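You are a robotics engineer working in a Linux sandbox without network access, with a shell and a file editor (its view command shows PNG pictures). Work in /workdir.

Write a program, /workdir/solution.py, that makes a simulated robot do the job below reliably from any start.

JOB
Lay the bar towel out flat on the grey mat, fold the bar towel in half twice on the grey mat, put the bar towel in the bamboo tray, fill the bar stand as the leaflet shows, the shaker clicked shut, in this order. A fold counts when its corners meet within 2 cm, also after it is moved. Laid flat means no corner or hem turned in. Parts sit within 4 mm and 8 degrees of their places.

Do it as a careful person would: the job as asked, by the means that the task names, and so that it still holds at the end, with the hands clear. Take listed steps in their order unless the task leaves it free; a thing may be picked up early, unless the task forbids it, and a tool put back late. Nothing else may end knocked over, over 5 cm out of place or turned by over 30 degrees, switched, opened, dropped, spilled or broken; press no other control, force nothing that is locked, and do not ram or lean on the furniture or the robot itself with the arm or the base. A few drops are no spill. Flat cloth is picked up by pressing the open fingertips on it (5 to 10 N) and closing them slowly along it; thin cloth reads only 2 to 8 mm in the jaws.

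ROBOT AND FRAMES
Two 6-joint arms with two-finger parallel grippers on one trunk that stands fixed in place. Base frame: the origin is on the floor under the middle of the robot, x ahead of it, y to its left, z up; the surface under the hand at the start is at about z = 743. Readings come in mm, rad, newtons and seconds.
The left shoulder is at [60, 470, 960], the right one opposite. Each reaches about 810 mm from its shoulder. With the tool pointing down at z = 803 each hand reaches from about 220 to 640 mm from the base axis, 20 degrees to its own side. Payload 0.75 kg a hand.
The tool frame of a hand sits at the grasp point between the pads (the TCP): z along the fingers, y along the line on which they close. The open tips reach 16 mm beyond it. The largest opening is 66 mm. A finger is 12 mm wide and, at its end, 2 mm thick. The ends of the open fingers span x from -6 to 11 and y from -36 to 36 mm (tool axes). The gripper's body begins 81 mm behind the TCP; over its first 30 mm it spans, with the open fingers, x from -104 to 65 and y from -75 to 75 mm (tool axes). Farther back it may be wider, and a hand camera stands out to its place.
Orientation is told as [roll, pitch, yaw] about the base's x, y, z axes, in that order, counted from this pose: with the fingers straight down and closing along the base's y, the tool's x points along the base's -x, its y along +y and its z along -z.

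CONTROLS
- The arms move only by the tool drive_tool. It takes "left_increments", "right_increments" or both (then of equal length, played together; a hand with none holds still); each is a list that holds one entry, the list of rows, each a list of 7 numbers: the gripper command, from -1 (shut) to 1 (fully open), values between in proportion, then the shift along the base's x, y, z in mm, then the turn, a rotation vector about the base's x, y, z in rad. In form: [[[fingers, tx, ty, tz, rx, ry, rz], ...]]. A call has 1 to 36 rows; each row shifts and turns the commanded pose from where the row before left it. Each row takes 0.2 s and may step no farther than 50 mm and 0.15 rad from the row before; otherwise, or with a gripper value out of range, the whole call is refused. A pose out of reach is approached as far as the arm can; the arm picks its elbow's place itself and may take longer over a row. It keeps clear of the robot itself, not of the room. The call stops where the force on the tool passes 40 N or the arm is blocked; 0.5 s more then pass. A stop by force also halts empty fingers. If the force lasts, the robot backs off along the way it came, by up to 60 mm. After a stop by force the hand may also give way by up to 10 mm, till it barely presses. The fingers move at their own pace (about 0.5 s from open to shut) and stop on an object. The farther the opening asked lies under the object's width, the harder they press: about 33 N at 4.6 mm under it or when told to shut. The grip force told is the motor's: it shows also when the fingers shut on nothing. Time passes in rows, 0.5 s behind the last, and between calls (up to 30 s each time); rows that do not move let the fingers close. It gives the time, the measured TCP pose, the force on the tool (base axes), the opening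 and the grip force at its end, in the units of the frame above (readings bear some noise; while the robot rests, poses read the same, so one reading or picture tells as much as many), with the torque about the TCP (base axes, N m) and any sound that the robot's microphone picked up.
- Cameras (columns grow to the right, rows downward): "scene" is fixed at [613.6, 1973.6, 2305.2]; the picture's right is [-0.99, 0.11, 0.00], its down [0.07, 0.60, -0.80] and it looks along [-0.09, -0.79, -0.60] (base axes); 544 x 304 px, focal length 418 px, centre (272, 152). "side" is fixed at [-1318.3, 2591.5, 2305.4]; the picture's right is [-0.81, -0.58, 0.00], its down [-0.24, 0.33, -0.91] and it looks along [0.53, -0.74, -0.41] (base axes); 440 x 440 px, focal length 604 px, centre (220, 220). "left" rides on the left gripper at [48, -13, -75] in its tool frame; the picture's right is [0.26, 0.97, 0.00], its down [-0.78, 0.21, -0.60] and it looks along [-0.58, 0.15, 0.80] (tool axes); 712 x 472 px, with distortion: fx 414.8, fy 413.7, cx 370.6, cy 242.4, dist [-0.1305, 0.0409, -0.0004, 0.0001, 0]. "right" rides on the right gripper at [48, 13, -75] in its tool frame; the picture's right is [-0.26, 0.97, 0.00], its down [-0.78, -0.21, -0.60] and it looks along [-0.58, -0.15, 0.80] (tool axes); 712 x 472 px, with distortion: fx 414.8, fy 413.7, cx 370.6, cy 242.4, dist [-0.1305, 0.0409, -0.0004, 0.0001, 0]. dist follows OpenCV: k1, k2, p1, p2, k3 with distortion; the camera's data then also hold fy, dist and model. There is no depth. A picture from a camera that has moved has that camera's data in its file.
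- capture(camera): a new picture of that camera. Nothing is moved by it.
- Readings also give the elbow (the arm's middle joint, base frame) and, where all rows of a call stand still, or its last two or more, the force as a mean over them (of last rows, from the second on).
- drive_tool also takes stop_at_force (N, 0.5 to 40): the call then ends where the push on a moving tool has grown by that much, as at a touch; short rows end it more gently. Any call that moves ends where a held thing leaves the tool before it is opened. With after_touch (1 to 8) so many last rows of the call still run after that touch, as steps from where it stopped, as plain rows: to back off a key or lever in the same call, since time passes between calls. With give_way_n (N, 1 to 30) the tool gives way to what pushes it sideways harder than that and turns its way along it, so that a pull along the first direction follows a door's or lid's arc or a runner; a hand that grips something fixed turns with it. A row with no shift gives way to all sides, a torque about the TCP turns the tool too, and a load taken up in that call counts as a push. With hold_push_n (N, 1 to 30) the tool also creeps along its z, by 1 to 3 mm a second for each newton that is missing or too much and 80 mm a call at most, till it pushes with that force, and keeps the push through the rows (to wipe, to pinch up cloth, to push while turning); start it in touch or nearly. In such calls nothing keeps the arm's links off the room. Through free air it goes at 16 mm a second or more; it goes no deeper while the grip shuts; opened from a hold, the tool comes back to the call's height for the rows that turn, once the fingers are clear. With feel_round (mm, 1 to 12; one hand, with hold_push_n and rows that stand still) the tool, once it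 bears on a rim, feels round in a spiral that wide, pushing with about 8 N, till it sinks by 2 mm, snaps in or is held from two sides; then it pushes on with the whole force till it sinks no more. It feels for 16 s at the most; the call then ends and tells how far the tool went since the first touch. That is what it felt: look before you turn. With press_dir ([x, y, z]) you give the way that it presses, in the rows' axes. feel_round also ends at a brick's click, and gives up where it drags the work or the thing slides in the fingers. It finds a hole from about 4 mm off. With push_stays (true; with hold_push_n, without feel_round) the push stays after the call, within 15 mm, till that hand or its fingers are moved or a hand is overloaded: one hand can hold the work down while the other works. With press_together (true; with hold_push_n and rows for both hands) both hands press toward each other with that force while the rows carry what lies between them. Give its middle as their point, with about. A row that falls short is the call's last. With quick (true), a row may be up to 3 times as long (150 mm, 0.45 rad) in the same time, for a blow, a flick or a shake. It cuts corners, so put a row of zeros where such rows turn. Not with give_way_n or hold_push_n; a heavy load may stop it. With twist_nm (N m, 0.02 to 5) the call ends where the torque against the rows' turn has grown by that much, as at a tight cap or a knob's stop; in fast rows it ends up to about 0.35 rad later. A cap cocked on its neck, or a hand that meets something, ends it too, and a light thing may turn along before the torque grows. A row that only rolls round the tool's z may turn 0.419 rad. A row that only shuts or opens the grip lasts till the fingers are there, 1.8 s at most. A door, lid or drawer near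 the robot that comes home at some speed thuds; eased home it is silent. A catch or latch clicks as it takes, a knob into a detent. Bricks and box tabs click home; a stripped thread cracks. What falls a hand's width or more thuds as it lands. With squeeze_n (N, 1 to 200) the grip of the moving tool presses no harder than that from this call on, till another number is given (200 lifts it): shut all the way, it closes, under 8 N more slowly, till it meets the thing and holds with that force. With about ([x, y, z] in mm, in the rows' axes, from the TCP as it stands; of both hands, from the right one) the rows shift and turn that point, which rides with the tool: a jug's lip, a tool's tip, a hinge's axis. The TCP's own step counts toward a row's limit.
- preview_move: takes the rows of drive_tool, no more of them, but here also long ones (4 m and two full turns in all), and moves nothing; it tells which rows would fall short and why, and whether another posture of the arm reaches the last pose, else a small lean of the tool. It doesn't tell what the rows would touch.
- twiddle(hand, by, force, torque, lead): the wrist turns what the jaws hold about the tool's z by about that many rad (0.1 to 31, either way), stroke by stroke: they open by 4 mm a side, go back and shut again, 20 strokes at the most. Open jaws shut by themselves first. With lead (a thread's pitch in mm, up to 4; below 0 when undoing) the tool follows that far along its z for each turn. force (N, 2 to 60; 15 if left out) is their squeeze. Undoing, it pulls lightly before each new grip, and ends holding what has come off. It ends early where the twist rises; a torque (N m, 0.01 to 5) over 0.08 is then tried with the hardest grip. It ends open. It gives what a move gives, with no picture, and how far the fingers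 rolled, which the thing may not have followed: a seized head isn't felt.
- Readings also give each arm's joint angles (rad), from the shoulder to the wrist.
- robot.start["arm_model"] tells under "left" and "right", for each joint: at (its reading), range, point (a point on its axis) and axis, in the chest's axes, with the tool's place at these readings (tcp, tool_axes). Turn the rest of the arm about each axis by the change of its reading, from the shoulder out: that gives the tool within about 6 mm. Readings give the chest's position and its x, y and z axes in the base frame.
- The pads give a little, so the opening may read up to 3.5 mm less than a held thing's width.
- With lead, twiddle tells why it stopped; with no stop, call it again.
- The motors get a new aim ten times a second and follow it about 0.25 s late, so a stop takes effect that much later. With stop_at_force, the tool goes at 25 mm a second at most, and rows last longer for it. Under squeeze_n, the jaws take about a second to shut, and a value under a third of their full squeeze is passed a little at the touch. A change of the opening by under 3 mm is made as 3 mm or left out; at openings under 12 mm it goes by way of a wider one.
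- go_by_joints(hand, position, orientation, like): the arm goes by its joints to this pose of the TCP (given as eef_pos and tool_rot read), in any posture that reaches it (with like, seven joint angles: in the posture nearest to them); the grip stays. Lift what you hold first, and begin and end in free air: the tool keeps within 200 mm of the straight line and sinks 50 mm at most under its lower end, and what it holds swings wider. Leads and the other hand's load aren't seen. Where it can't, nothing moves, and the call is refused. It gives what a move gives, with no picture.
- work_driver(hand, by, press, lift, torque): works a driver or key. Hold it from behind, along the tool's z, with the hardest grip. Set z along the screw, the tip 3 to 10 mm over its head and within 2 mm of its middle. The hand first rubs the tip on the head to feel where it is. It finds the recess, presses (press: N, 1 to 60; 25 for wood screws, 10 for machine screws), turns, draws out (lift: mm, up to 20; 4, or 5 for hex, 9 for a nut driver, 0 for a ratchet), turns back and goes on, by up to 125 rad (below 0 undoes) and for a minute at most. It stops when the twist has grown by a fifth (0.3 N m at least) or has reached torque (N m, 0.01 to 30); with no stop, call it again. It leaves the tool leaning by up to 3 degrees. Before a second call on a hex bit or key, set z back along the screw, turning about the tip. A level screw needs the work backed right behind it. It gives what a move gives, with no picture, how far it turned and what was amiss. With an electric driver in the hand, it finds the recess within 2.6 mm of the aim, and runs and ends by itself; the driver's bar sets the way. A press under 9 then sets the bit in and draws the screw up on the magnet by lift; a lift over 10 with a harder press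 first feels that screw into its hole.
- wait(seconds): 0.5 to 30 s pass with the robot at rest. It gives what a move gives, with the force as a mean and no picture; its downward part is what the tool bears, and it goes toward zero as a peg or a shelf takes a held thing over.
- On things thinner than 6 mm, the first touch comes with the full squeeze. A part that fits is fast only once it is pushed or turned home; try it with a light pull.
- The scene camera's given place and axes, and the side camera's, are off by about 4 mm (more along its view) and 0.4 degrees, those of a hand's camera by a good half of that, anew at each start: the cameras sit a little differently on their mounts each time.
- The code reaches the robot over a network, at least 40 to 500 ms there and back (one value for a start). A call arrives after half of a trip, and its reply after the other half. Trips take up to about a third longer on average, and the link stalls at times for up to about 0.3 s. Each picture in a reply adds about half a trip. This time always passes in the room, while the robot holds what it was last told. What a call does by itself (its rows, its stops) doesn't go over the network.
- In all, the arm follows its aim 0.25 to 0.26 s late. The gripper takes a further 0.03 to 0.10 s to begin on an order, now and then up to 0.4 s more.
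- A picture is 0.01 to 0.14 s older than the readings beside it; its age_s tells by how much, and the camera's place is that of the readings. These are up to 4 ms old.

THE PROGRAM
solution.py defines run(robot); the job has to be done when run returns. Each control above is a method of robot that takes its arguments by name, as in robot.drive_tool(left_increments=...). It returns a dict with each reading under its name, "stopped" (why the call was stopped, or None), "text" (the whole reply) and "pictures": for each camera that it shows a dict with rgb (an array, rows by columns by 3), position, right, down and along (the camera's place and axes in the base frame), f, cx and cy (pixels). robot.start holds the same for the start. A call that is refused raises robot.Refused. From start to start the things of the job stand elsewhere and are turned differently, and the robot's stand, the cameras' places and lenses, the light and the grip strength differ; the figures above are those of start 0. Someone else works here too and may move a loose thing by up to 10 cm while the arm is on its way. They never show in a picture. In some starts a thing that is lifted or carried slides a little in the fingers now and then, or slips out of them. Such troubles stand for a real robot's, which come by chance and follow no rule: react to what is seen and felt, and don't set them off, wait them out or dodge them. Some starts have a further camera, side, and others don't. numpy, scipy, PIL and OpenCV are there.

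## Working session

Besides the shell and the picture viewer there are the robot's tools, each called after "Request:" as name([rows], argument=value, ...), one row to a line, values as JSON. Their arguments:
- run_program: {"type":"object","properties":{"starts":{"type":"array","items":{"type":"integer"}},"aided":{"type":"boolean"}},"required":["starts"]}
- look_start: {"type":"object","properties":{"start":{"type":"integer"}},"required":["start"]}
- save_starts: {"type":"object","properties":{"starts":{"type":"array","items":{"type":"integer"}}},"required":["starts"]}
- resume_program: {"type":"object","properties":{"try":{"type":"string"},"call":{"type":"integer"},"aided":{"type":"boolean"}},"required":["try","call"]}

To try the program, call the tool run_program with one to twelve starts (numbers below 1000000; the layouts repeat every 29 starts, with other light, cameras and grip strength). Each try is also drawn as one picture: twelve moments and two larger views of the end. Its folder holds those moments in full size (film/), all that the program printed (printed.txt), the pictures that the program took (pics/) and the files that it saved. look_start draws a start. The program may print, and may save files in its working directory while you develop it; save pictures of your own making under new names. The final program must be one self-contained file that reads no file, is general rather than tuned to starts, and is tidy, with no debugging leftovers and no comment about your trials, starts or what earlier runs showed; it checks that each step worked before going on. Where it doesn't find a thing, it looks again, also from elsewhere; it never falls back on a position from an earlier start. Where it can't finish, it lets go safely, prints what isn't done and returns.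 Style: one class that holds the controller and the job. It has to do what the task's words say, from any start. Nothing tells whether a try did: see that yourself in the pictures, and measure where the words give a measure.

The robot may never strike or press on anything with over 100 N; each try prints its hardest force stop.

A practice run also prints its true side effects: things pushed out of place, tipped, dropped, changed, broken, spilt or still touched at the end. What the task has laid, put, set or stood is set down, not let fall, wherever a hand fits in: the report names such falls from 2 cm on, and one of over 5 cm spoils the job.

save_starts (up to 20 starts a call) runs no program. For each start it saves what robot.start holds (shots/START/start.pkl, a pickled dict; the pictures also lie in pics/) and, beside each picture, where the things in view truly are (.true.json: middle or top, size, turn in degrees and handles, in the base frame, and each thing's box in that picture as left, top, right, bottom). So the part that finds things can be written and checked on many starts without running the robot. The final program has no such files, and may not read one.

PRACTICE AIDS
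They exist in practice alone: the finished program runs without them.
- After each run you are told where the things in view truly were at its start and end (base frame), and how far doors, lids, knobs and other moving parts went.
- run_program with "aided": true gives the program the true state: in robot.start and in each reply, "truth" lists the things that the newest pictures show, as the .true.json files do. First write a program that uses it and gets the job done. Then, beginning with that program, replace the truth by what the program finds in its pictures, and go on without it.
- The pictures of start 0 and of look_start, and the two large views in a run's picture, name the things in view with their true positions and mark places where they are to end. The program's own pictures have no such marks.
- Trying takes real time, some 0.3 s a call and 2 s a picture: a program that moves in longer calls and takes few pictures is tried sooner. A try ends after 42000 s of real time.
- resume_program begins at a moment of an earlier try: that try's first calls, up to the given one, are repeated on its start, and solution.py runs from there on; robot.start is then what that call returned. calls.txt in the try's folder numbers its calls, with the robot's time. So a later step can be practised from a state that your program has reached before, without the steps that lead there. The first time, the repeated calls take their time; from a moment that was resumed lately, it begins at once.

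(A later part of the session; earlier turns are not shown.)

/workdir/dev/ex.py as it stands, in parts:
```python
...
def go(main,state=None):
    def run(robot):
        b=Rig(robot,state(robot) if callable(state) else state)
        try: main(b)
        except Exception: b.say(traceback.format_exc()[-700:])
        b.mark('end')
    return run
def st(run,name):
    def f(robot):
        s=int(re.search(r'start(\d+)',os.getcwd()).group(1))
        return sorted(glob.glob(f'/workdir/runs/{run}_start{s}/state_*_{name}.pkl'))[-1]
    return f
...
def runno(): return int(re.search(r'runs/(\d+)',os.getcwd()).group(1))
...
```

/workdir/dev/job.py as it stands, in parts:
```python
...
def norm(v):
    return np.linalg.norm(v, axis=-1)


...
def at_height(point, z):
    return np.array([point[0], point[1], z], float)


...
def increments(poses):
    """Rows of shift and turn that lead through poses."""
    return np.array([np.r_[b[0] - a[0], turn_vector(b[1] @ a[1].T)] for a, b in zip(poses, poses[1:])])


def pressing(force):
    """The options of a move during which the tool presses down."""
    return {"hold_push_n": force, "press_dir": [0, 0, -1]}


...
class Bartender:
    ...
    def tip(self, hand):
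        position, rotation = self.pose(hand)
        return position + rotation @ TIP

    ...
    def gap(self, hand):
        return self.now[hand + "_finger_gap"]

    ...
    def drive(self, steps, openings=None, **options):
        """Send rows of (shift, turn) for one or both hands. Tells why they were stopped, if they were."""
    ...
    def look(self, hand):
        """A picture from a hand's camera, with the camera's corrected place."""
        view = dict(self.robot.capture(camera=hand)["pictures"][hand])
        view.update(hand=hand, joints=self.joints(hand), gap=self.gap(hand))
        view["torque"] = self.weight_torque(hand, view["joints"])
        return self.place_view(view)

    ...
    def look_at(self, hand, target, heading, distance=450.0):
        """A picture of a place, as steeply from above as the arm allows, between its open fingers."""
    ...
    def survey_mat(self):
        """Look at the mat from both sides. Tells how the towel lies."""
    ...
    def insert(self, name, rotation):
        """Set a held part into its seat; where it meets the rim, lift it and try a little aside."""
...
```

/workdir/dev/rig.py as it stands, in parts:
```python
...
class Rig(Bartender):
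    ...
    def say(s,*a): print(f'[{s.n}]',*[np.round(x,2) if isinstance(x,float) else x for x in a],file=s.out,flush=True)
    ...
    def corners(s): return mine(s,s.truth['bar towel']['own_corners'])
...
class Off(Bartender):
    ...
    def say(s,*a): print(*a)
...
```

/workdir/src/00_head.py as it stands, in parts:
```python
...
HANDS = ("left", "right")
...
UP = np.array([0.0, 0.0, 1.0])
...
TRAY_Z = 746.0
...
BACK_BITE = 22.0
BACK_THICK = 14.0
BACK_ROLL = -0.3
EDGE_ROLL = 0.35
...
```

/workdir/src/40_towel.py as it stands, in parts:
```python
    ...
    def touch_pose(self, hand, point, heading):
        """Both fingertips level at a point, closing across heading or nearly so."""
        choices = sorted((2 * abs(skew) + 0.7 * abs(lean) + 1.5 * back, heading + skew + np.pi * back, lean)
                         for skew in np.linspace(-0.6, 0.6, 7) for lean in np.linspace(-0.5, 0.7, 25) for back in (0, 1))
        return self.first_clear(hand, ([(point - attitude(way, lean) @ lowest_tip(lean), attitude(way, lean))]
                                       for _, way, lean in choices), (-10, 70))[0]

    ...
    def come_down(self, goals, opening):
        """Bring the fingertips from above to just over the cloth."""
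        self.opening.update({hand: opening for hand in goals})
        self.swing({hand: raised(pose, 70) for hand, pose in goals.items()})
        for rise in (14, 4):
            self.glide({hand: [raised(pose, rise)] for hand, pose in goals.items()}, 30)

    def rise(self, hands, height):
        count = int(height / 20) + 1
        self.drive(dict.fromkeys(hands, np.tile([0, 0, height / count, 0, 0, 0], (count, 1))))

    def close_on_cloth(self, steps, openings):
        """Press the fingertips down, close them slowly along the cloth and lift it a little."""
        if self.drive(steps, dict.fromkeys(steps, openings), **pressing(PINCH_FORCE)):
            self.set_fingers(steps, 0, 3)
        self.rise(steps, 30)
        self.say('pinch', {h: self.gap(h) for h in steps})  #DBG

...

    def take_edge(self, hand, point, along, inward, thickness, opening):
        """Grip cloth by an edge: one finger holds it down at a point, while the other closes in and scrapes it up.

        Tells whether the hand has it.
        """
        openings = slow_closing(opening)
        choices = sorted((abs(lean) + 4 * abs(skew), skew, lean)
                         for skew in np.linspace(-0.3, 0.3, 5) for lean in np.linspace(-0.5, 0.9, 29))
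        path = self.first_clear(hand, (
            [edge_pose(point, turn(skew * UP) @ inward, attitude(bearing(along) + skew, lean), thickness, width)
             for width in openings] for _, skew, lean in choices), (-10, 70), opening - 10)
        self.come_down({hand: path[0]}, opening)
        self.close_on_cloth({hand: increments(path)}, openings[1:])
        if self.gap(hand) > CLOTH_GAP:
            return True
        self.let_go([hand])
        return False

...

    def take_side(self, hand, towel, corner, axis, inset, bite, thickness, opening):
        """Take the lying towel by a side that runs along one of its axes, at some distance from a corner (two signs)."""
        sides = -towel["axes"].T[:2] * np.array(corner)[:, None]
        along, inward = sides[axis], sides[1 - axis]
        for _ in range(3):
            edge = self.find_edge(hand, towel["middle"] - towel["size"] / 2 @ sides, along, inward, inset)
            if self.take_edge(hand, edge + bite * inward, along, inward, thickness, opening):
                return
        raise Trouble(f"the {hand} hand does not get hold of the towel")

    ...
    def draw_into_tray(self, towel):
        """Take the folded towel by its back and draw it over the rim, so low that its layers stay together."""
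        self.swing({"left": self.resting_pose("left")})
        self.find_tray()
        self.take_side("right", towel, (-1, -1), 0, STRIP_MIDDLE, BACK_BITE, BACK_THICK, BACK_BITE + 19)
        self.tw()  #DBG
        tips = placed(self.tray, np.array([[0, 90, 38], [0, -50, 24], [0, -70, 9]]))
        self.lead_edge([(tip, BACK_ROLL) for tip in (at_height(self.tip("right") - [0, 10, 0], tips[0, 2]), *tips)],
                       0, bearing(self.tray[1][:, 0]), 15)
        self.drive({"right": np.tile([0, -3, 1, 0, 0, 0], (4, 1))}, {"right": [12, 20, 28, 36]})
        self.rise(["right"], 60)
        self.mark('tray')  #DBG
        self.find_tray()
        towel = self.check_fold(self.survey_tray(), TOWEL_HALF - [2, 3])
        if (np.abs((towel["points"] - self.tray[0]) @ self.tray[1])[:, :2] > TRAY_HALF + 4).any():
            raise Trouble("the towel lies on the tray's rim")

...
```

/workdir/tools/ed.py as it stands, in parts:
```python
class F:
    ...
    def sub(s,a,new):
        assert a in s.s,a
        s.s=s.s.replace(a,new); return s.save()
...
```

```bash
cd /workdir && cat dev/tray1.py dev/ex.py dev/rig.py dev/bench.py; cat dev/variants.txt; cat tools/tc.py tools/f2.py tools/tg.py
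```

```text
import sys; sys.path.insert(0,'/workdir/dev')
from ex import *
import job
V=eval(open('/workdir/dev/variants.txt').read())
def top(b,tag):
    C=b.corners(); i=b.order
    b.say(tag,*['%+d,%+d'%tuple(C[j][:2]-C[i[0]][:2]) for j in i[1:]],'| bottom',(C[i[0]]-b.c0).round(),'gap',b.gap('right'))
def main(b):
    v=V[runno()]; b.say(v)
    for k,x in v.items(): setattr(job,k,x)
    b.opening=dict.fromkeys(HANDS,66.)
    t=b.survey_mat(); C=b.corners(); b.order=np.argsort(C[:,2]); b.c0=C[b.order[0]]; top(b,'mat')
    def tw(): pass
    b.tw=tw; o=b.lead_edge
    def le(*a,**k):
        b.look('right'); top(b,'grip'); o(*a,**k); b.look('right'); top(b,'drawn')
    b.lead_edge=le; b.mark=lambda n:None
    try: b.draw_into_tray(t)
    except Trouble as e: b.say(e)
    top(b,'tray')
run=go(main,st('068','cal'))
from rig import *
def go(main,state=None):
    def run(robot):
        b=Rig(robot,state(robot) if callable(state) else state)
        try: main(b)
        except Exception: b.say(traceback.format_exc()[-700:])
        b.mark('end')
    return run
def st(run,name):
    def f(robot):
        s=int(re.search(r'start(\d+)',os.getcwd()).group(1))
        return sorted(glob.glob(f'/workdir/runs/{run}_start{s}/state_*_{name}.pkl'))[-1]
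    return f
def overview(b,hands=HANDS):
    g={}
    for h in hands:
        R=attitude(-SIDE[h]*1.57,0.0)
        p=b.mat+[-70,SIDE[h]*310,340]
        while b.reach(h,(p,R)) is None: p=p+[0,SIDE[h]*8,-3]
        g[h]=(p,R)
    b.opening={h:66 for h in HANDS}
    b.swing(g)
    vs=[b.see_towel(b.look(h)) for h in hands]; b.tw(); return vs
def tc(b): return b.corners()
def down(b,h,p,heading=None):
    heading=b.outward(h,p) if heading is None else heading
    q,R=b.touch_pose(h,at_height(p,744),heading)
    b.swing({h:(q+60*UP,R)}); b.glide({h:[(q+4*UP,R)]},25)
def hold(b,h,p,n=14):
    b.opening[h]=40; down(b,h,p); b.drive({h:np.zeros((4,6))},hold_push_n=n,press_dir=[0,0,-1],push_stays=True)
def wipe(b,h,p,q,n=2,w=0):
    b.opening[h]=w; down(b,h,p); b.drive({h:np.zeros((3,6))},hold_push_n=n,press_dir=[0,0,-1])
    e,R=b.touch_pose(h,at_height(q,b.tip(h)[2]),b.outward(h,q))
    b.glide({h:[(e,R)]},15,hold_push_n=n,press_dir=[0,0,-1]); b.say('wiped',b.tip(h)-q,b.force(h)); b.shift([h],50*UP)
def spread(b,hands,w,n=4):
    ramp=np.r_[[0]*4,np.arange(8,w,8),w,w]
    b.drive({h:np.zeros((len(ramp),6)) for h in hands},{h:ramp for h in hands},hold_push_n=n,press_dir=[0,0,-1])
def closeups(b,idx):
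    cs=tc(b)
    for h,i in idx: b.look_at(h,cs[i],b.outward(h,cs[i]),200)
def runno(): return int(re.search(r'runs/(\d+)',os.getcwd()).group(1))
def sv(b,n):
    views,pts=b.survey_mat(); m,a,s=rectangle(pts); b.say('RECT',n,m-b.mat,bearing(a[:,0]),s,len(pts)); b.mark(n); return views,m,a,s
def peek(b,h,target,heading,d=300):
    v=b.look_at(h,target,heading,d); b.tw(); return v
def edge_pinch(b,h,edge,inward,bite=36,w=50,roll=0.05,push=8,layers=2):
    side=np.sign(inward[1]); heading=bearing(inward)-side*np.pi/2
    point=at_height(edge+(bite-w/2)*inward,744.5)
    p,R=b.touch_pose(h,point,heading); T=turn(roll*np.cross(inward,UP))
    b.come_down({h:(point+T@(p-point),T@R)},w)
    ramp=np.r_[[w]*4,np.arange(w-8,2,-8),0,0]
    rows=np.outer(-np.diff(ramp,prepend=w)/2,np.r_[inward,0,0,0])
    if b.drive({h:rows},{h:ramp},hold_push_n=push,press_dir=[0,0,-1]): b.say('resend'); b.set_fingers([h],0,3)
    b.say('edge',b.gap(h),b.tip(h)-edge)
def tipped(b,h,tip,rot):
    axis=np.cross(compass(b.outward(h,tip)),UP)*[1,0.0,1]
    for t in np.arange(0,1.2,0.04):
        R=turn(t*unit(axis))@rot; p=tip-R@TIP
        if b.reach(h,(p+10*UP,R)) is not None and b.reach(h,(p,R)) is not None: return p,R
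def flip(b,m,a,end=148):
    p,rot=b.pose('right')
    def at(y,z): return {'right':tipped(b,'right',at_height(m+y*a[:,1],744+z),rot)}
    b.carry([at(-140,30),at(-110,70),at(-50,100),at(20,100),at(90,70),at(end-8,25),at(end,8)],20); b.look('right'); b.look('left'); b.tw()
def both_pinch(b,h,edge,inward,ell=22,w=50,stub=8,roll=0.025,push=7,follow=0.0):
    side=np.sign(inward[1]); heading=bearing(inward)-side*np.pi/2; ax=np.cross(inward,UP)
    def pose(c,r,z=745.5):
        point=at_height(edge+c*inward,z); p,R=b.touch_pose(h,point,heading); T=turn(r*ax); return point+T@(p-point),T@R
    b.come_down({h:pose(ell-w/2,-0.1,748)},w)
    back=stub+w-ell
    b.drive({h:np.outer([0]*4+[back/5]*5+[0],np.r_[inward,0,0,0])},hold_push_n=3,press_dir=[0,0,-1]); b.look(h)
    b.say('back',b.tip(h)-edge)
    b.glide({h:[pose(stub+w/2,roll,747)]}); b.look(h); b.say('level',b.tip(h)-edge,b.pose(h)[1][2,1]*100)
    ramp=np.r_[[w]*4,np.arange(w-8,2,-8),0,0]
    rows=np.outer(-np.diff(ramp,prepend=w)/2*follow,np.r_[inward,0,0,0])
    if b.drive({h:rows},{h:ramp},hold_push_n=push,press_dir=[0,0,-1]): b.say('resend'); b.set_fingers([h],0,3)
    b.say('both',b.gap(h),b.tip(h)-edge,b.pose(h)[1][2,1]*100)
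def ep2(b,h,edge,inward,bite=56,w=66,dh=6.5,push=7,most=0.35,zb=743):
    """inner finger stays, outer finger scrapes along the mat"""
    best=None
    for side in (1,-1):
        heading=bearing(inward)-side*np.pi/2
        if best is None or np.cos(heading-b.outward(h,edge))>best[0]: best=np.cos(heading-b.outward(h,edge)),heading
    heading=best[1]; ax=np.cross(inward,UP)
    def pose(g,lean,dz=0):
        r=np.arcsin(min(dh/max(g,1),np.sin(most))); R=turn(-r*ax*-1)@attitude(heading,lean)
        if R[:,2]@inward<0: R=turn(-r*ax)@attitude(heading,lean)
        point=at_height(edge+(bite-g/2*np.cos(r))*inward,zb+g/2*np.sin(r)+dz)
        return point-R@(TIP+[min(5,25*lean),0,0]),R
    for lean in np.arange(0,0.8,0.05):
        if all(b.reach(h,pose(g,lean,dz)) is not None for g,dz in ((w,70),(w,-8),(8,-8),(8,20))): break
    b.come_down({h:pose(w,lean)},w)
    b.drive({h:np.zeros((4,6))},hold_push_n=push,press_dir=[0,0,-1]); b.say('touch',lean,b.tip(h)-edge,b.pose(h)[1][2,1]*100); b.look(h)
    ramp=np.r_[w,np.arange(w-7,8,-7),0,0]
    ps=[pose(max(g,10),lean) for g in np.r_[w,ramp]]
    rows=np.array([np.r_[q[0]-p[0],turn_vector(q[1]@p[1].T)] for p,q in zip(ps,ps[1:])])
    if b.drive({h:rows},{h:ramp},hold_push_n=push,press_dir=[0,0,-1]): b.say('resend'); b.set_fingers([h],0,3)
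    b.say('edge',b.gap(h),b.tip(h)-edge,b.pose(h)[1][2,1]*100)
def rolled(b,h,tip,rho,yaw=0.0):
    for r in np.arange(rho,0.9,0.05):
        for lean in (0,0.1,0.2,0.3):
            R=turn(yaw*UP)@turn([r,0,0])@attitude(0,lean); p=tip-R@TIP
            if b.reach(h,(p+[0,4,10],R)) is not None and b.reach(h,(p,R)) is not None: return p,R
def flip2(b,m,a,bite,off,rho=-0.6):
    x=m[0]+off; y0=b.tip('right')[1]; D=m[1]+187-(b.mat[1]+5)
    def at(y,z,r): return {'right':rolled(b,'right',np.array([x,y,744+z]),r)}
    b.carry([at(y0,35,0.35),at(y0-D+10,45,0.35)],20)
    v=b.see_towel(b.look_at('left',b.mat+[-50,0,0],-1.57,380)); b.tw()
    cs=[max(v['corners'],key=lambda c:c['point']@[s,1,0])['point'] for s in (1,-1)]; b.say('left end',cs)
    x=cs[0][0]-(67-off); e=(cs[0][1]+cs[1][1])/2-bite; y1=b.tip('right')[1]
    b.swing({'left':(np.array([480,300,900]),attitude(-2.0,0.4))})
    b.carry([at(y1+f*(e-y1),z,0.35+f*(rho-0.35)) for f,z in ((0.12,90),(0.35,120),(0.6,110),(0.85,65),(0.97,30),(1,16))],20)
    b.say('flipped',b.tip('right')-[x,e,744],b.pose('right')[1][:,2]*100); b.look('right'); b.look('left'); b.tw()
def unroll(b,pts,w0=16,push=4,dh=2.5):
    def pose(h,w):
        R=turn([0,dh/w,0])@attitude(-SIDE[h]*np.pi/2,0.0)
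        return at_height(pts[h]+[w0/2-w/2,0,0],CLOTH_Z+1+dh/2)-R@TIP,R
    b.come_down({h:pose(h,w0) for h in HANDS},w0)
    b.drive(dict.fromkeys(HANDS,np.zeros((4,6))),**pressing(push))
    ramp=np.r_[np.linspace(w0,66,9),66,66]
    b.drive({h:increments([pose(h,w) for w in ramp]) for h in HANDS},dict.fromkeys(HANDS,ramp[1:]),**pressing(push)); b.look('left'); b.look('right')
    b.rise(HANDS,50)
def edge2(b,pts,bites,way=1,push=7,dh=2.0,out=8):
    """pts: points on the hem; way=1: far hem"""
    leans={h:np.arccos(-b.touch_pose(h,pts[h],-SIDE[h]*np.pi/2)[1][2,2]) for h in HANDS}
    def pose(h,w):
        w=max(w,10)
        R=turn([0,way*dh/w,0])@attitude(-SIDE[h]*np.pi/2,leans[h])
        return at_height(pts[h]+[way*(w/2-bites[h]),0,0],MAT_Z+dh/2)-R@lowest_tip(leans[h]),R
    ramp={h:np.r_[[bites[h]+out]*5,np.linspace(bites[h]+out,0,6),0,0] for h in HANDS}
    b.come_down({h:pose(h,ramp[h][0]) for h in HANDS},max(bites.values())+out)
    if b.drive({h:increments([pose(h,w) for w in ramp[h]]) for h in HANDS},{h:ramp[h][1:] for h in HANDS},**pressing(push)): b.set_fingers(HANDS,0,3)
    b.rise(HANDS,30); b.say('edge2',[b.gap(h) for h in HANDS]); b.look('left'); b.look('right')
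def two_layer(b,h,along,bite,thick,force,pics=False):
    import job
    s=SIDE[h]; job.PINCH_FORCE=force
    b.look_at(h,b.towel_place()+[-30,s*170,0],-s*1.3,280)
    C=b.corners(); I=np.argsort(-s*C[:,1])[:2]; far=at_height([C[I,0].mean(),s*(s*C[I,1]).max()],744)
    b.take_edge(h,b.edge_path(h,far-[along,0,0],np.array([0.,-s,0]),thick,bite),bite)
    g=b.gap(h); p=b.pose(h); b.glide({h:[raised(p,35)]},20); b.look(h); D=b.corners()
    b.say('TEST',h[0],along,bite,thick,force,'pre',(C[I[0]]-C[I[1]]).round(),'gap',g,b.gap(h),(D[I]-b.tip(h)).round().tolist())
    b.glide({h:[(p[0]+[0,s*(bite-8),CLOTH_Z+10-(p[0]+p[1]@TIP)[2]],p[1])]},20); b.let_go([h])
def slide(b,h,point,way,z=None,force=2,w=50):
    pose=b.touch_pose(h,at_height(point,MAT_Z+(z or 12)),-SIDE[h]*np.pi/2)
    b.come_down({h:pose},w); t0=b.tip(h); n=int(norm(way)/5)+1
    if z: b.glide({h:[pose]},5); t0=b.tip(h); b.glide({h:[(pose[0]+way,pose[1])]},5)
    else: b.drive({h:np.r_[np.zeros((4,6)),np.tile(np.r_[way/n,0,0,0],(n,1))]},**pressing(force))
    t1=b.tip(h); f=b.force(h); b.shift([h],50*UP,step=15); b.look_at(h,point,-SIDE[h]*1.3,290)
    b.say('SLIDE',h,z,force,way,'moved',t1-t0,'z',t1[2]-MAT_Z,f); b.tw()
def topend(b):
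    C=b.corners(); return at_height(C[2:].mean(0)-[68,0,0],CLOTH_Z)
def watch(b,h,target,heading,lean,d):
    for l in np.arange(lean,-0.5,-0.1):
        p=b.viewing_pose(h,target,attitude(heading,l),d)
        if b.reach(h,p) is not None: break
    b.swing({h:p}); b.look(h)
def step(b,h,shift,opening,n=2,spin=(0,0,0)):
    b.drive({h:np.tile(np.r_[shift,spin]/n,(n,1))},{h:opening}); b.look(h); b.look(OTHER[h]); b.say('step',shift,opening,b.tip(h)-b.mat,np.round(b.corners()-b.mat).astype(int).tolist())
def rep(b,*a):
    b.look('left'); b.say(*a,b.tip('right')-b.mat,np.round(b.corners()-b.mat).astype(int).tolist(),b.truth['bar towel']['top_z'])
def two2(b,h,along,bite,thick,force,mid=False):
    import job
    s=SIDE[h]; job.PINCH_FORCE=force
    b.look_at(h,b.towel_place()+[-30,s*170,0],-s*1.3,280)
    C=b.corners(); I=np.argsort(-s*C[:,1])[:2]; I=I[np.argsort(C[I,2])]; inward=np.array([0.,-s,0])
    e=b.find_end(h,at_height(C[I].mean(0)-[68,0,0],744),inward)+[68-along,0,0]
    path=b.edge_path(h,e,inward,thick,bite); op=edge_openings(bite); inc=increments(path)
    b.come_down({h:path[0]},op[0])
    if mid:
        b.drive({h:inc[:8]},{h:op[1:9]},**pressing(force)); b.look(h); inc=inc[8:]; op=op[8:]
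    b.drive({h:inc},{h:op[1:]},**pressing(force)); z=b.tip(h)-e-bite*inward
    if b.now['stopped']: b.set_fingers([h],0,3)
    p=b.pose(h); b.rise([h],30); b.shift([h],35*UP,step=20); b.look(h); D=b.corners()
    b.say('TEST',h[0],along,bite,thick,force,'pre',(C[I[0]]-C[I[1]]).round(),z,'gap',b.gap(h),(D[I]-b.tip(h)).round().astype(int).tolist())
    b.glide({h:[(p[0]+[0,s*(bite-12),8],p[1])]},20); b.let_go([h])
def spose(tip,roll,w,lean=0.0):
    R=turn([roll,0,0])@attitude(0.0,lean)
    return np.array(tip,float)-R@(TIP-[0,w/2+2,0]),R
def ltip(b): return placed(b.pose('right'),TIP-[0,b.gap('right')/2+2,0])
def rp(b,*a):
    b.look('left'); b.say(*a,ltip(b)-b.mat,b.gap('right'),np.round(b.corners()-b.mat).astype(int).tolist(),b.truth['bar towel']['top_z'])
def rend(b):
    b.look_at('right',b.towel_place()+[-30,-170,0],1.3,280)
    C=b.corners(); I=np.argsort(C[:,1])[:2]
    return b.find_edge('right',at_height(C[I].mean(0)-[135,0,0],CLOTH_Z),compass(0.),compass(np.pi/2),68)
def sp(tip,roll,w,spin=0.0):
    R=turn([roll,0,0])@attitude(-spin)
    return np.array(tip,float)-R@(TIP-[0,w/2,0]),R
def lt(b): return placed(b.pose('right'),TIP-[0,b.gap('right')/2,0])
def glide_open(b,h,poses,ws):
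    q=b.joints(h); tr=[]
    for p in poses:
        q=b.reach(h,p,q); tr.append(q)
    slack=b.slack[h]; last=b.joints(h); aims=[b.aim_of(h,last,slack)]
    for j in tr:
        slack=np.clip(slack+(j-last)*4/JOINT_PLAY,-1,1); aims.append(b.aim_of(h,j,slack)); last=j
    b.drive({h:increments(aims)},{h:np.array(ws)}); b.slack[h]=slack
def smove(b,a,c,n):
    # a,c = (x,y,z,roll,w,spin)
    S=np.linspace(a,c,n+1)[1:]
    glide_open(b,'right',[sp(s[:3],*s[3:]) for s in S],S[:,4])
def fold1k(b,towel,rho=0.65):
    half,along=169,towel['axes'][:,1]
    R=turn([rho,0,0])@attitude(-np.pi/2)
    b.pinch({'left':b.touch_pose('left',towel['middle']+half*along,bearing(-along)),'right':(towel['middle']-(half-6)*along-R@lowest_tip(-rho),R)},PLEAT)
    place=b.towel_place()
    b.carry([b.pair(place+[x,0,z],half)|{'right':(place+[x,-half+6,z]-R@lowest_tip(-rho),R)} for x,z in((0,170),(60,135),(-10,60),(-70,20),(-100,6))],20)
    b.let_go(['left']); b.mark('f1k')
def press_at(b,h,p,heading,w=0):
    b.come_down({h:b.touch_pose(h,at_height(p,CLOTH_Z),heading)},w)
def stroke(b,h,p,q,f,w=14):
    press_at(b,h,p,bearing(p-q),w); n=int(norm(q-p)/7)+1
    b.drive({h:np.r_[np.zeros((3,6)),np.tile(np.r_[at_height(q-p,0)/n,0,0,0],(n,1))]},**pressing(f)); b.say('stroke',b.tip(h)-q,b.force(h),b.now['stopped']); b.rise([h],60)
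def pin(b,h,p,f=12):
    press_at(b,h,p,-SIDE[h]*np.pi/2,50); b.drive({h:np.zeros((5,6))},push_stays=True,**pressing(f))
def insp(b,h,p):
    c=b.inspect_corner(h,at_height(p,CLOTH_Z)); b.say('corner',h,round(c['score'],2)); b.tw(); return c
def ypose(h,tip,lean,yaw):
    R=turn(yaw*UP)@turn([-SIDE[h]*lean,0,0])@attitude(-np.pi/2)
    return np.array(tip,float)-R@TIP,R
def rq(b,*a):
    b.look('right'); b.say(*a,b.tip('right')-b.mat,b.tip('left')-b.mat,b.gap('right'),b.gap('left'),np.round(b.corners()-b.mat).astype(int).tolist(),b.truth['bar towel']['top_z'])
def handover(b,yaw=0.3,up=(75,18,88),down=44):
    h='right'; t0=b.tip(h); u=compass(yaw+np.pi/2); t=at_height(t0,MAT_Z)+up
    b.glide({h:[ypose(h,t0+[15,3,40],0.65,0.1),ypose(h,t,0.65,yaw)]},15); t=b.tip(h); rp(b,'lifted')
    l=t+27*u+2*UP; b.opening['left']=44
    b.swing({'left':ypose('left',l+50*u+50*UP,1.0,yaw)}); b.glide({'left':[ypose('left',l,1.0,yaw)]},12); b.settle({'left':ypose('left',l,1.0,yaw)},2.5,1)
    b.set_fingers(['left'],0,4); rq(b,'taken')
    b.set_fingers([h],34,2); rq(b,'open')
    b.glide({h:[ypose(h,t-down*UP+6*u,0.9,yaw)]},10); rq(b,'slid')
    b.set_fingers([h],0,4); rq(b,'closed')
    b.set_fingers(['left'],30,2); b.glide({'left':[ypose('left',l+30*u+60*UP,1.0,yaw)]},20)
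    a=np.r_[t0[0]+50,t0[1],MAT_Z+8,0.8,2,0.7]
    watch(b,'left',a[:3],-0.55,0.5,250); rp(b,'free')
    b.glide({h:[sp(a[:3]+[8,5,20],.85,2,.9),sp(a[:3],*a[3:])]},15); rp(b,'laid')
    for d,rest,n in (([0,0,-2],[0.8,30,0.6],4),([0,2,0],[0.8,30,0.0],6),([0,0,2],[0.78,0,0],8)):
        c=np.r_[a[:3]+d,rest]; smove(b,a,c,n); a=c
    rp(b,'pivoted')
    b.shift([h],[0,0,60]); rp(b,'up'); rq(b,'up')
import os
os.environ['OMP_NUM_THREADS']='1'; os.environ['OPENBLAS_NUM_THREADS']='1'
import sys,pickle,time,traceback,re,glob
from job import *
cv2.setNumThreads(1)
np.set_printoptions(precision=1,suppress=True,linewidth=220)
def mine(b,p): return (np.array(p,float)-b.truth['grey mat']['top'])@turn(-b.mat_yaw*UP)+b.mat
class Tap:
    def __init__(s,robot,rig): s._r=robot; s._g=rig; s.start=robot.start; s.Refused=robot.Refused
    def __getattr__(s,n):
        def f(**k):
            t=time.time(); o=getattr(s._r,n)(**k); g=s._g; g.n+=1
            if n!='capture': pickle.dump((g.n,n,k,{a:b for a,b in o.items() if a not in('truth','pictures','text')}),open('calls.pkl','ab'))
            if o.get('truth'): g.truth.update({x['name']:x for x in o['truth']})
            if n!='capture' and 'time' in o:
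                hs=[h for h in HANDS if h+'_increments' in k]
                snd=[l for l in o['text'].split('\n') if re.search('sound|heard|click|thud|short|felt|feel',l)]
                print(g.n,n,{a:b for a,b in k.items() if 'incr' not in a},'t',o['time'],'real',round(time.time()-t),*[(h[0],len(k[h+'_increments'][0]),o[h+'_eef_pos'],o[h+'_contact_force'],o[h+'_finger_gap']) for h in hs],o['stopped'] or '',snd or '',file=g.calls,flush=True)
            return o
        return f
class Rig(Bartender):
    def __init__(s,robot,state=None):
        s.n=0; s.truth={x['name']:x for x in robot.start.get('truth',[])}
        s.out=open('out.txt','w'); s.calls=open('moves.txt','w'); os.makedirs('v',exist_ok=True)
        s.start_no=int(re.search(r'start(\d+)',os.getcwd()).group(1))
        if state:
            s.__dict__.update(pickle.load(open(state,'rb'))); s.robot=Tap(robot,s); s.now=robot.start if 'left_eef_pos' in robot.start else s.now
        else: super().__init__(Tap(robot,s))
        pickle.dump((s.n,'start',{},{a:b for a,b in s.now.items() if a not in('truth','pictures','text')}),open('calls.pkl','wb'))
    def say(s,*a): print(f'[{s.n}]',*[np.round(x,2) if isinstance(x,float) else x for x in a],file=s.out,flush=True)
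    def state(s): return {k:v for k,v in s.__dict__.items() if k not in('robot','out','calls')}
    def mark(s,name):
        pickle.dump(s.state(),open(f'state_{s.n}_{name}.pkl','wb')); s.say('MARK',name,'t',s.now.get('time'))
    def look(s,hand):
        v=super().look(hand); w={k:x for k,x in v.items() if k!='rgb'}; w['png']=cv2.imencode('.jpg',v['rgb'][...,::-1],[1,97,cv2.IMWRITE_JPEG_SAMPLING_FACTOR,cv2.IMWRITE_JPEG_SAMPLING_FACTOR_444])[1]; w['truth']=dict(s.truth)
        pickle.dump(w,open(f'v/{s.n:04d}_{hand}.pkl','wb')); v['n']=s.n; return v
    def corners(s): return mine(s,s.truth['bar towel']['own_corners'])
    def tw(s):
        t=s.truth.get('bar towel')
        if t: s.say('   TRUE',np.round(s.corners()-s.mat).astype(int).tolist(),t['lies_open'],t['top_z'],{k:v for k,v in t.items() if k not in('name','centre','corners','own_corners','lies_open','top_z','box')} or '')
def loadv(f):
    v=pickle.load(open(f,'rb')); v['rgb']=cv2.imdecode(v['png'],1)[...,::-1].copy(); v['file']=f; v['n']=int(os.path.basename(f)[:4]); return v
class Off(Bartender):
    def __init__(s,f):
        if os.path.isdir(f): f=sorted(glob.glob(f+'/state_*.pkl'),key=os.path.getmtime)[-1]
        s.__dict__.update(pickle.load(open(f,'rb')))
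    def say(s,*a): print(*a)
    def tw(s): pass
    def mark(s,n): pass
def _tr(s,name): return [t for n,t in s.truth.items() if n.endswith(name)][0]
def _foot(s,name):
    t=_tr(s,name); return mine(s,t['centre'])-PROFILES[name][-1,0]/2*UP
def _off(s,name,foot):
    try: return foot-_foot(s,name)
    except Exception: return ''
for c in (Rig,Off): c.tr=_tr; c.foot=_foot; c.off=_off
def calls(d):
    f=open(d+'/calls.pkl','rb'); o=[]
    while True:
        try: o.append(pickle.load(f))
        except EOFError: return o
Off.corners=Rig.corners
import sys; sys.path.insert(0,'/workdir/dev')
from ex import *
import job
job.TOWEL_TRIES=1; job.SPREAD_TRIES=5
def main(b):
    b.calibrate(); b.say(b.survey_bar()); b.find_tray(); b.mark('cal')
    b.put_towel_away(); b.say('DONE')
run=go(main)
{75:{},76:dict(BACK_THICK=5,PINCH_FORCE=8),77:dict(BACK_THICK=5,BACK_BITE=14)}
# tc.py run_S ... : charts of the last two tray views
import sys; sys.path[:0]=['/workdir/dev','/workdir/tools']
from rig import *; from mont import mont
ims=[];L=[]
for a in sys.argv[1:]:
    d='/workdir/runs/'+a.replace('_','_start'); b=Off(sorted(glob.glob('/workdir/runs/*_start'+a.split('_')[1]+'/state_*_cal.pkl'))[-1])
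    for f in sorted(glob.glob(d+'/v/*'))[-2:]:
        v=loadv(f); b.truth=v['truth']; c=np.dstack([chart(v,v['rgb'][...,k],754) for k in (2,1,0)])
        m=(mine(b,v['truth']['bar towel']['centre'])-CHART_ORIGIN).astype(int)
        im=cv2.resize(c[m[0]-95:m[0]+95,m[1]-115:m[1]+115],None,fx=2,fy=2).astype(np.uint8)
        for p in b.corners()-CHART_ORIGIN-m+[95,115,0]: cv2.circle(im,(int(2*p[1]),int(2*p[0])),2,(0,0,255),-1)
        ims.append(im); L.append(a)
mont(ims,'/workdir/view/a.jpg',4,420,L)
# f2.py GLOB..: corner offsets at the fold stages
import sys,re,glob,numpy as np
def D(C): return int(round(np.linalg.norm(C[:,None]-C,axis=2).max()))
def P(v): return '%+d,%+d'%tuple(np.round(v[:2]))
for d in sorted(sum((glob.glob(f'/workdir/runs/{g}') for g in sys.argv[1:]),[])):
    o=[]; key=None
    for l in open(d+'/out.txt'):
        m=re.match(r'\[(\d+)\] +(.*)',l)
        if not m: continue
        t=m[2]; a=t.split()
        if a[0]=='TRUE':
            C=np.array(eval(t[5:t.index(']]')+2]),float)
            if key: 
                K=C[I]  # near left, near right, far left, far right
                if key in('f1','held'): o.append(f"{key} L{P(K[2]-K[0])} R{P(K[3]-K[1])}")
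                else: o.append(f"{key} {P((K[1]+K[3]-K[0]-K[2])/2)} d{D(K)}")
            key=None
        if a[:2]==['MARK','flat']:
            I=[(C@[w,s,0]).argmax() for w in(-1,1) for s in(1,-1)]; o.append('\n'+d.split('runs/')[1].replace('_start','_')+':'+m[1])
        if a[0]=='MARK' and a[1] in('f1','f2','tray'): key=a[1]
        if a[0]=='held': key='held'; o.append('(%d %d %s)'%(float(a[1]),float(a[2]),a[3]))
        if a[0]=='DONE': o.append('DONE')
        if t.startswith('Trouble (towel)'): o.append('FAIL '+t[17:50])
    print(*o,end='')
print()
import sys; sys.path.insert(0,'/workdir/dev')
from rig import *
np.set_printoptions(precision=2)
for d in sorted(sum((glob.glob('/workdir/runs/'+g) for g in sys.argv[1:]),[])):
  for f in glob.glob(d+'/state_*_f2.pkl'):
    n0=int(f.split('_')[-2]); b=Off(f)
    for n,name,k,o in calls(d):
        if n0<n<n0+40 and k.get('hold_push_n'):
            b.now=o; print(d[14:],n,o['right_tool_rot'],(b.tip('right')-b.mat).round(1),o['right_finger_gap'],o['right_contact_force'],bool(o['stopped']),(b.tray[0]-b.mat).round())
```

```bash
cd /workdir && python3 tools/f2.py '06[678]_*'; cat runs/07[567]_start63/out.txt | grep -v MARK | cut -c1-200; cat tools/pp.py; cat tools/ed.py
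```

```text
[64] {}
[67] RECT [137. 185.] 7.0
[67]    TRUE [[-13, -10, 2], [-16, -7, 2], [-14, -14, 8], [-16, -10, 6]] 0.26 760.0 
[67] mat -2,+3 -2,+0 -1,-3 | bottom [0. 0. 0.] gap 66.0
[70] tray 0.6663926 [ 389.9 -449.5  746. ] -0.03
[77] pinch {'right': 0.0}
[86] pinch {'right': 0.0}
[95] pinch {'right': 0.0}
[97] the right hand does not get hold of the towel
[97] tray -2,+3 -1,+0 +0,-8 | bottom [0. 0. 0.] gap 66.0
[64] {'BACK_THICK': 5, 'PINCH_FORCE': 8}
[67] RECT [137. 184.] 7.0
[67]    TRUE [[-13, -10, 2], [-16, -7, 2], [-14, -14, 8], [-16, -10, 6]] 0.26 760.0 
[67] mat -2,+3 -2,+0 -1,-3 | bottom [0. 0. 0.] gap 66.0
[70] tray 0.6495677 [ 389.9 -451.5  746. ] -0.03
[77] pinch {'right': 2.0}
[78] grip -1,+1 -1,+1 +6,-22 | bottom [-1.  2.  0.] gap 2.0
[80] drawn +0,+0 -8,-2 +10,-34 | bottom [   3. -292.    4.] gap 2.0
[84] tray 0.7462612 [ 389.9 -449.5  746. ] -0.03
[88] RECT [140. 192.] 11.0
[88] tray +0,+0 -8,-3 +9,-35 | bottom [   4. -294.    4.] gap 66.0
[64] {'BACK_THICK': 5, 'BACK_BITE': 14}
[67] RECT [137. 184.] 7.0
[67]    TRUE [[-13, -10, 2], [-16, -7, 2], [-14, -14, 8], [-16, -10, 6]] 0.26 760.0 
[67] mat -2,+3 -2,+0 -1,-3 | bottom [0. 0. 0.] gap 66.0
[70] tray 0.6932331 [ 390. -450.  746.] 0.0
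[77] pinch {'right': 0.0}
[86] pinch {'right': 0.0}
[95] pinch {'right': 0.0}
[97] the right hand does not get hold of the towel
[97] tray -2,+3 +0,-1 +5,-14 | bottom [-0. -2.  0.] gap 65.8
# pp.py cols width run_startS:n[,n..] ...
import sys; sys.path[:0]=['/workdir/dev','/workdir/tools']
from rig import *; from mont import mont
ims=[];L=[]
for a in sys.argv[3:]:
    r,ns=a.split(':'); r=r.replace('_','_start')
    for n in ns.split(','):
        for f in glob.glob(f'/workdir/runs/{r}/v/{int(n):04d}*'):
            ims.append(loadv(f)['rgb'][::-1,::-1,::-1].copy()); L.append(f.split('start')[1][:-4])
mont(ims,'/workdir/view/a.jpg',int(sys.argv[1]),int(sys.argv[2]),L)
class F:
    def __init__(s,p): s.p='/workdir/src/'+p; s.s=open(s.p).read()
    def rep(s,a,b,new):
        i=s.s.index(a); j=s.s.index(b,i+1) if b else len(s.s); s.s=s.s[:i]+new+s.s[j:]; return s.save()
    def sub(s,a,new):
        assert a in s.s,a
        s.s=s.s.replace(a,new); return s.save()
    def save(s): open(s.p,'w').write(s.s); return sTraceback (most recent call last):
  File "/workdir/tools/f2.py", line 14, in <module>
    K=C[I]  # near left, near right, far left, far right
        ^
NameError: name 'I' is not defined
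```

```bash
cd /workdir && python3 tools/f2.py '06[78]_*'; python3 tools/pp.py 3 520 076_63:66,67,72,78,80,86
```

```text
067_29:121 f1 L+0,-6 R-3,-3 (79 29 2.8) held L+0,-6 R-3,-3 f2 -2,+10 d17 tray -4,+8 d14 DONE
067_30:121 f1 L+9,-1 R+2,-3 (79 31 2.2) held L+9,-1 R+2,-3 f2 -1,+6 d10 tray -2,+4 d8 DONE
067_32:121 f1 L+2,-2 R-6,-1 (76 40 2.1) held L+2,-2 R-6,-1 f2 -4,+4 d10 tray +16,-17 d60 FAIL the corners of the folded towel d
067_33:130 f1 L+1,-4 R-2,-1 (79 36 2.1) held L+1,-4 R-2,-1 f2 -4,+8 d16 tray -2,+2 d6 DONEFAIL the towel does not lie flatFAIL the towel does not lie flatFAIL the towel does not lie flatFAIL the towel does not lie flat
067_43:176 f1 L-14,-3 R+1,+1 (79 25 2.4) held L-14,-3 R+1,+1 f2 -22,-19 d62 tray -20,-16 d58 DONE
067_44:160 f1 L+11,-24 R-11,-14 (71 35 3.6) held L+11,-24 R-11,-14 f2 -38,-38 d157 FAIL the corners of the folded towel d
068_45:127 f1 L+2,-1 R-1,+1 (63 36 1.9) held L+0,-2 R+0,+3 f2 -4,+7 d10 tray -5,+8 d10 DONE
068_46:120 f1 L+3,+4 R+0,+1 (67 36 2.2) held L+1,+1 R+1,-1 f2 -8,+10 d14 tray -8,+11 d14 DONE
068_47:120 f1 L+2,+4 R+1,+1 (65 39 2.0) held L+1,+1 R+0,+2 f2 -6,+7 d11 tray -6,+10 d12 DONE
068_48:120 f1 L+1,-3 R+2,-2 (65 38 2.0) held L+1,-4 R+3,+0 f2 -2,+10 d16 tray -4,+8 d12 DONE
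068_60:150 f1 L+3,-8 R+28,-12 (58 41 3.7) held L+10,-20 R+22,-25 f2 -13,+12 d43 FAIL the corners of the folded towel dFAIL the towel does not lie flat
068_64:120 f1 L+2,-2 R+0,+1 (65 44 2.3) held L-2,-4 R+2,+5 f2 -2,+14 d19 tray -2,+10 d13 DONE
068_65:120 f1 L+1,-2 R+0,-3 (66 38 2.2) held L+0,-3 R+2,-4 f2 -4,+14 d18 tray +0,+8 d10 DONE
068_66:146 f1 L+2,-3 R-1,-4 (66 35 2.1) held L+1,-4 R-2,-2 f2 -12,+12 d21 tray -10,+11 d17 DONEFAIL the towel does not lie flat
```

View /workdir/view/a.jpg

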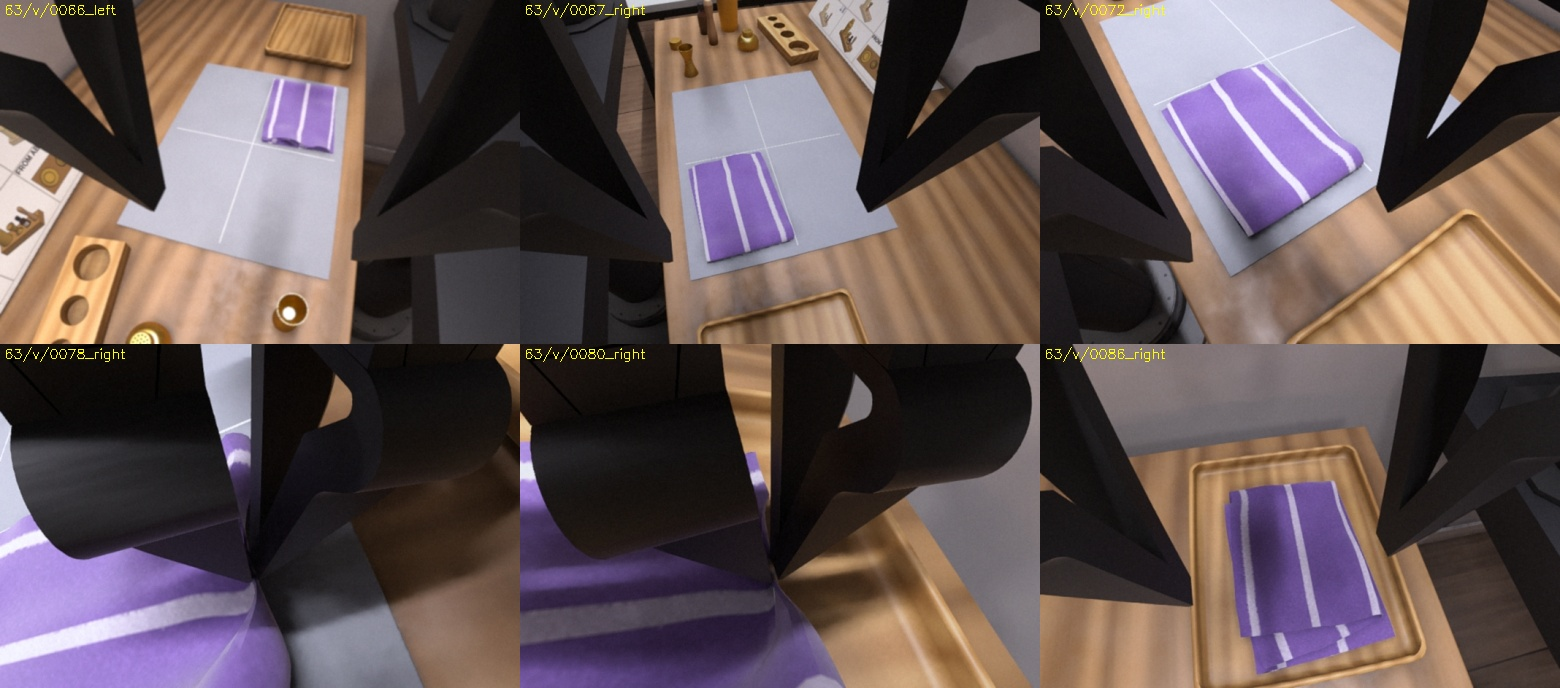

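```bash
cd /workdir
python3 - <<'E'
import sys; sys.path.insert(0,'tools')
from ed import F
f=F('40_towel.py')
f.sub("def take_edge(self, hand, point, along, inward, thickness, opening):","def take_edge(self, hand, point, along, inward, thickness, opening, nudge=0.0):")
f.sub("""        self.close_on_cloth({hand: increments(path)}, openings[1:])
""","""        rows = increments(path)
        if nudge:
            rows = np.r_[rows[:5], np.tile(np.r_[nudge / 3 * inward, 0, 0, 0], (3, 1)), rows[4:]]
            openings = np.r_[[opening] * 4, openings]
        self.close_on_cloth({hand: rows}, openings[1:])
""")
f.sub("def take_side(self, hand, towel, corner, axis, inset, bite, thickness, opening):","def take_side(self, hand, towel, corner, axis, inset, bite, *grip):")
f.sub("edge + bite * inward, along, inward, thickness, opening):","edge + bite * inward, along, inward, *grip):")
f.sub("BACK_THICK, BACK_BITE + 19)","BACK_THICK, BACK_BITE + 19, BACK_NUDGE)")
F('00_head.py').sub("BACK_ROLL","BACK_NUDGE = 12.0\nBACK_ROLL")
E
python3 tools/build.py
cat > dev/tray1.py <<'E'
import sys; sys.path.insert(0,'/workdir/dev')
from ex import *
import job
V=eval(open('/workdir/dev/variants.txt').read())
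def top(b,tag):
    C=b.corners(); i=b.order
    b.say(tag,*['%+d,%+d'%tuple(C[j][:2]-C[i[0]][:2]) for j in i[1:]],'| bottom',(C[i[0]]-b.c0).round(),'gap',b.gap('right'))
def strk(b,move,f,w):
    C=b.corners(); p=C[b.order[3]]-[45,40,0]; move=at_height(move,0)
    b.come_down({'right':b.touch_pose('right',at_height(p,TRAY_Z+12),0.)},w); n=int(norm(move)/6)+1; t0=b.tip('right')
    b.drive({'right':np.r_[np.zeros((4,6)),np.tile(np.r_[move/n,0,0,0],(n,1))]},**pressing(f)); b.say('stroke',move,b.tip('right')-t0,b.tip('right')[2]-TRAY_Z,b.now['stopped']); b.rise(['right'],60)
    b.look_at('right',b.tray[0],-1.5,330); top(b,'stroked')
def main(b):
    v=V[runno()]; b.say(v)
    for k,x in v.items(): setattr(job,k,x)
    b.opening=dict.fromkeys(HANDS,66.)
    t=b.survey_mat(); C=b.corners(); b.order=np.argsort(C[:,2]); b.c0=C[b.order[0]]; top(b,'mat')
    def tw(): pass
    b.tw=tw; o=b.lead_edge
    def le(*a,**k):
        b.look('right'); top(b,'grip'); o(*a,**k); b.look('right'); top(b,'drawn')
    b.lead_edge=le; b.mark=lambda n:None
    try: b.draw_into_tray(t)
    except Trouble as e: b.say(e)
    top(b,'tray')
    for f,w in v.get('S',()):
        C=b.corners(); strk(b,C[b.order[0]]-C[b.order[3]],f,w)
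run=go(main,st('068','cal'))
E
cp dev/tray1.py solution.py
echo "{78:dict(BACK_NUDGE=10),79:dict(BACK_NUDGE=18),80:dict(BACK_NUDGE=0,BACK_THICK=5,PINCH_FORCE=8,S=[(2,50),(2,50)])}" > dev/variants.txt
```

```text
(no output)
```

Request:
resume_program(try="070_start63", call=204, aided=true)

```text
start 63: the program ran to its end; ended at 419 s after 24 calls; force stops 0; side effects: none; picture: runs/078_start63/film.png
truly, at the start (base frame, mm): bar towel middle [648.0, -414.0, 763.0], its own corners [[668.0, -487.0, 741.0], [753.0, -436.0, 752.0], [682.0, -336.0, 747.0], [584.0, -461.0, 741.0]], 17% lying open; grey mat top [456.0, -30.0, 743.0], turned -90.0 degrees; towel tray top [393.0, -449.0, 746.0], turned -91.0 degrees; bamboo bar stand middle [605.0, 335.0, 755.0], turned 99.0 degrees; gold shaker tin middle [467.0, 451.0, 790.0], turned -12.0 degrees; gold jigger middle [337.0, 256.0, 777.0], turned -60.0 degrees; small bitters bottle middle [395.0, 447.0, 785.0], turned 121.0 degrees; wooden muddler middle [410.0, 381.0, 802.0], turned -84.0 degrees; gold strainer dome middle [499.0, 337.0, 764.0], turned -81.0 degrees; gold shaker cap middle [308.0, 390.0, 751.0], turned 180.0 degrees
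truly, at the end (base frame, mm): bar towel middle [390.0, -449.0, 749.0], its own corners [[448.0, -355.0, 749.0], [448.0, -353.0, 747.0], [450.0, -361.0, 754.0], [450.0, -359.0, 752.0]], 26% lying open; grey mat top [456.0, -30.0, 743.0], turned -90.0 degrees; towel tray top [393.0, -449.0, 746.0], turned -91.0 degrees; bamboo bar stand middle [605.0, 335.0, 755.0], turned 99.0 degrees; gold shaker tin middle [467.0, 451.0, 790.0], turned -12.0 degrees; gold jigger middle [337.0, 256.0, 777.0], turned -60.0 degrees; small bitters bottle middle [395.0, 447.0, 785.0], turned 121.0 degrees; wooden muddler middle [410.0, 381.0, 802.0], turned -84.0 degrees; gold strainer dome middle [499.0, 337.0, 764.0], turned -81.0 degrees; gold shaker cap middle [308.0, 390.0, 751.0], turned 180.0 degrees; bamboo tray middle [393.0, -449.0, 751.0], turned -91.0 degrees
```

Request:
resume_program(try="070_start63", call=204, aided=true)

```text
start 63: the program ran to its end; ended at 419 s after 24 calls; force stops 0; side effects: none; picture: runs/079_start63/film.png
truly, at the start (base frame, mm): bar towel middle [648.0, -414.0, 763.0], its own corners [[668.0, -487.0, 741.0], [753.0, -436.0, 752.0], [682.0, -336.0, 747.0], [584.0, -461.0, 741.0]], 17% lying open; grey mat top [456.0, -30.0, 743.0], turned -90.0 degrees; towel tray top [393.0, -449.0, 746.0], turned -91.0 degrees; bamboo bar stand middle [605.0, 335.0, 755.0], turned 99.0 degrees; gold shaker tin middle [467.0, 451.0, 790.0], turned -12.0 degrees; gold jigger middle [337.0, 256.0, 777.0], turned -60.0 degrees; small bitters bottle middle [395.0, 447.0, 785.0], turned 121.0 degrees; wooden muddler middle [410.0, 381.0, 802.0], turned -84.0 degrees; gold strainer dome middle [499.0, 337.0, 764.0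], turned -81.0 degrees; gold shaker cap middle [308.0, 390.0, 751.0], turned 180.0 degrees
truly, at the end (base frame, mm): bar towel middle [400.0, -452.0, 749.0], its own corners [[464.0, -360.0, 748.0], [463.0, -359.0, 747.0], [464.0, -368.0, 754.0], [464.0, -365.0, 753.0]], 27% lying open; grey mat top [456.0, -30.0, 743.0], turned -90.0 degrees; towel tray top [393.0, -449.0, 746.0], turned -91.0 degrees; bamboo bar stand middle [605.0, 335.0, 755.0], turned 99.0 degrees; gold shaker tin middle [467.0, 451.0, 790.0], turned -12.0 degrees; gold jigger middle [337.0, 256.0, 777.0], turned -60.0 degrees; small bitters bottle middle [395.0, 447.0, 785.0], turned 121.0 degrees; wooden muddler middle [410.0, 381.0, 802.0], turned -84.0 degrees; gold strainer dome middle [499.0, 337.0, 764.0], turned -81.0 degrees; gold shaker cap middle [308.0, 390.0, 751.0], turned 180.0 degrees; bamboo tray middle [393.0, -449.0, 751.0], turned -91.0 degrees
```

Request:
resume_program(try="070_start63", call=204, aided=true)

```text
start 63: the program ran to its end; ended at 443 s after 38 calls; force stops 0; side effects: none; picture: runs/080_start63/film.png
truly, at the start (base frame, mm): bar towel middle [648.0, -414.0, 763.0], its own corners [[668.0, -487.0, 741.0], [753.0, -436.0, 752.0], [682.0, -336.0, 747.0], [584.0, -461.0, 741.0]], 17% lying open; grey mat top [456.0, -30.0, 743.0], turned -90.0 degrees; towel tray top [393.0, -449.0, 746.0], turned -91.0 degrees; bamboo bar stand middle [605.0, 335.0, 755.0], turned 99.0 degrees; gold shaker tin middle [467.0, 451.0, 790.0], turned -12.0 degrees; gold jigger middle [337.0, 256.0, 777.0], turned -60.0 degrees; small bitters bottle middle [395.0, 447.0, 785.0], turned 121.0 degrees; wooden muddler middle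 [410.0, 381.0, 802.0], turned -84.0 degrees; gold strainer dome middle [499.0, 337.0, 764.0], turned -81.0 degrees; gold shaker cap middle [308.0, 390.0, 751.0], turned 180.0 degrees
truly, at the end (base frame, mm): bar towel middle [390.0, -432.0, 751.0], its own corners [[444.0, -331.0, 748.0], [443.0, -330.0, 747.0], [462.0, -367.0, 749.0], [438.0, -333.0, 755.0]], 27% lying open; grey mat top [456.0, -30.0, 743.0], turned -90.0 degrees; towel tray top [393.0, -449.0, 746.0], turned -91.0 degrees; bamboo bar stand middle [605.0, 335.0, 755.0], turned 99.0 degrees; gold shaker tin middle [467.0, 451.0, 790.0], turned -12.0 degrees; gold jigger middle [337.0, 256.0, 777.0], turned -60.0 degrees; small bitters bottle middle [395.0, 447.0, 785.0], turned 121.0 degrees; wooden muddler middle [410.0, 381.0, 802.0], turned -84.0 degrees; gold strainer dome middle [499.0, 337.0, 764.0], turned -81.0 degrees; gold shaker cap middle [308.0, 390.0, 751.0], turned 180.0 degrees; bamboo tray middle [393.0, -449.0, 751.0], turned -91.0 degrees
```

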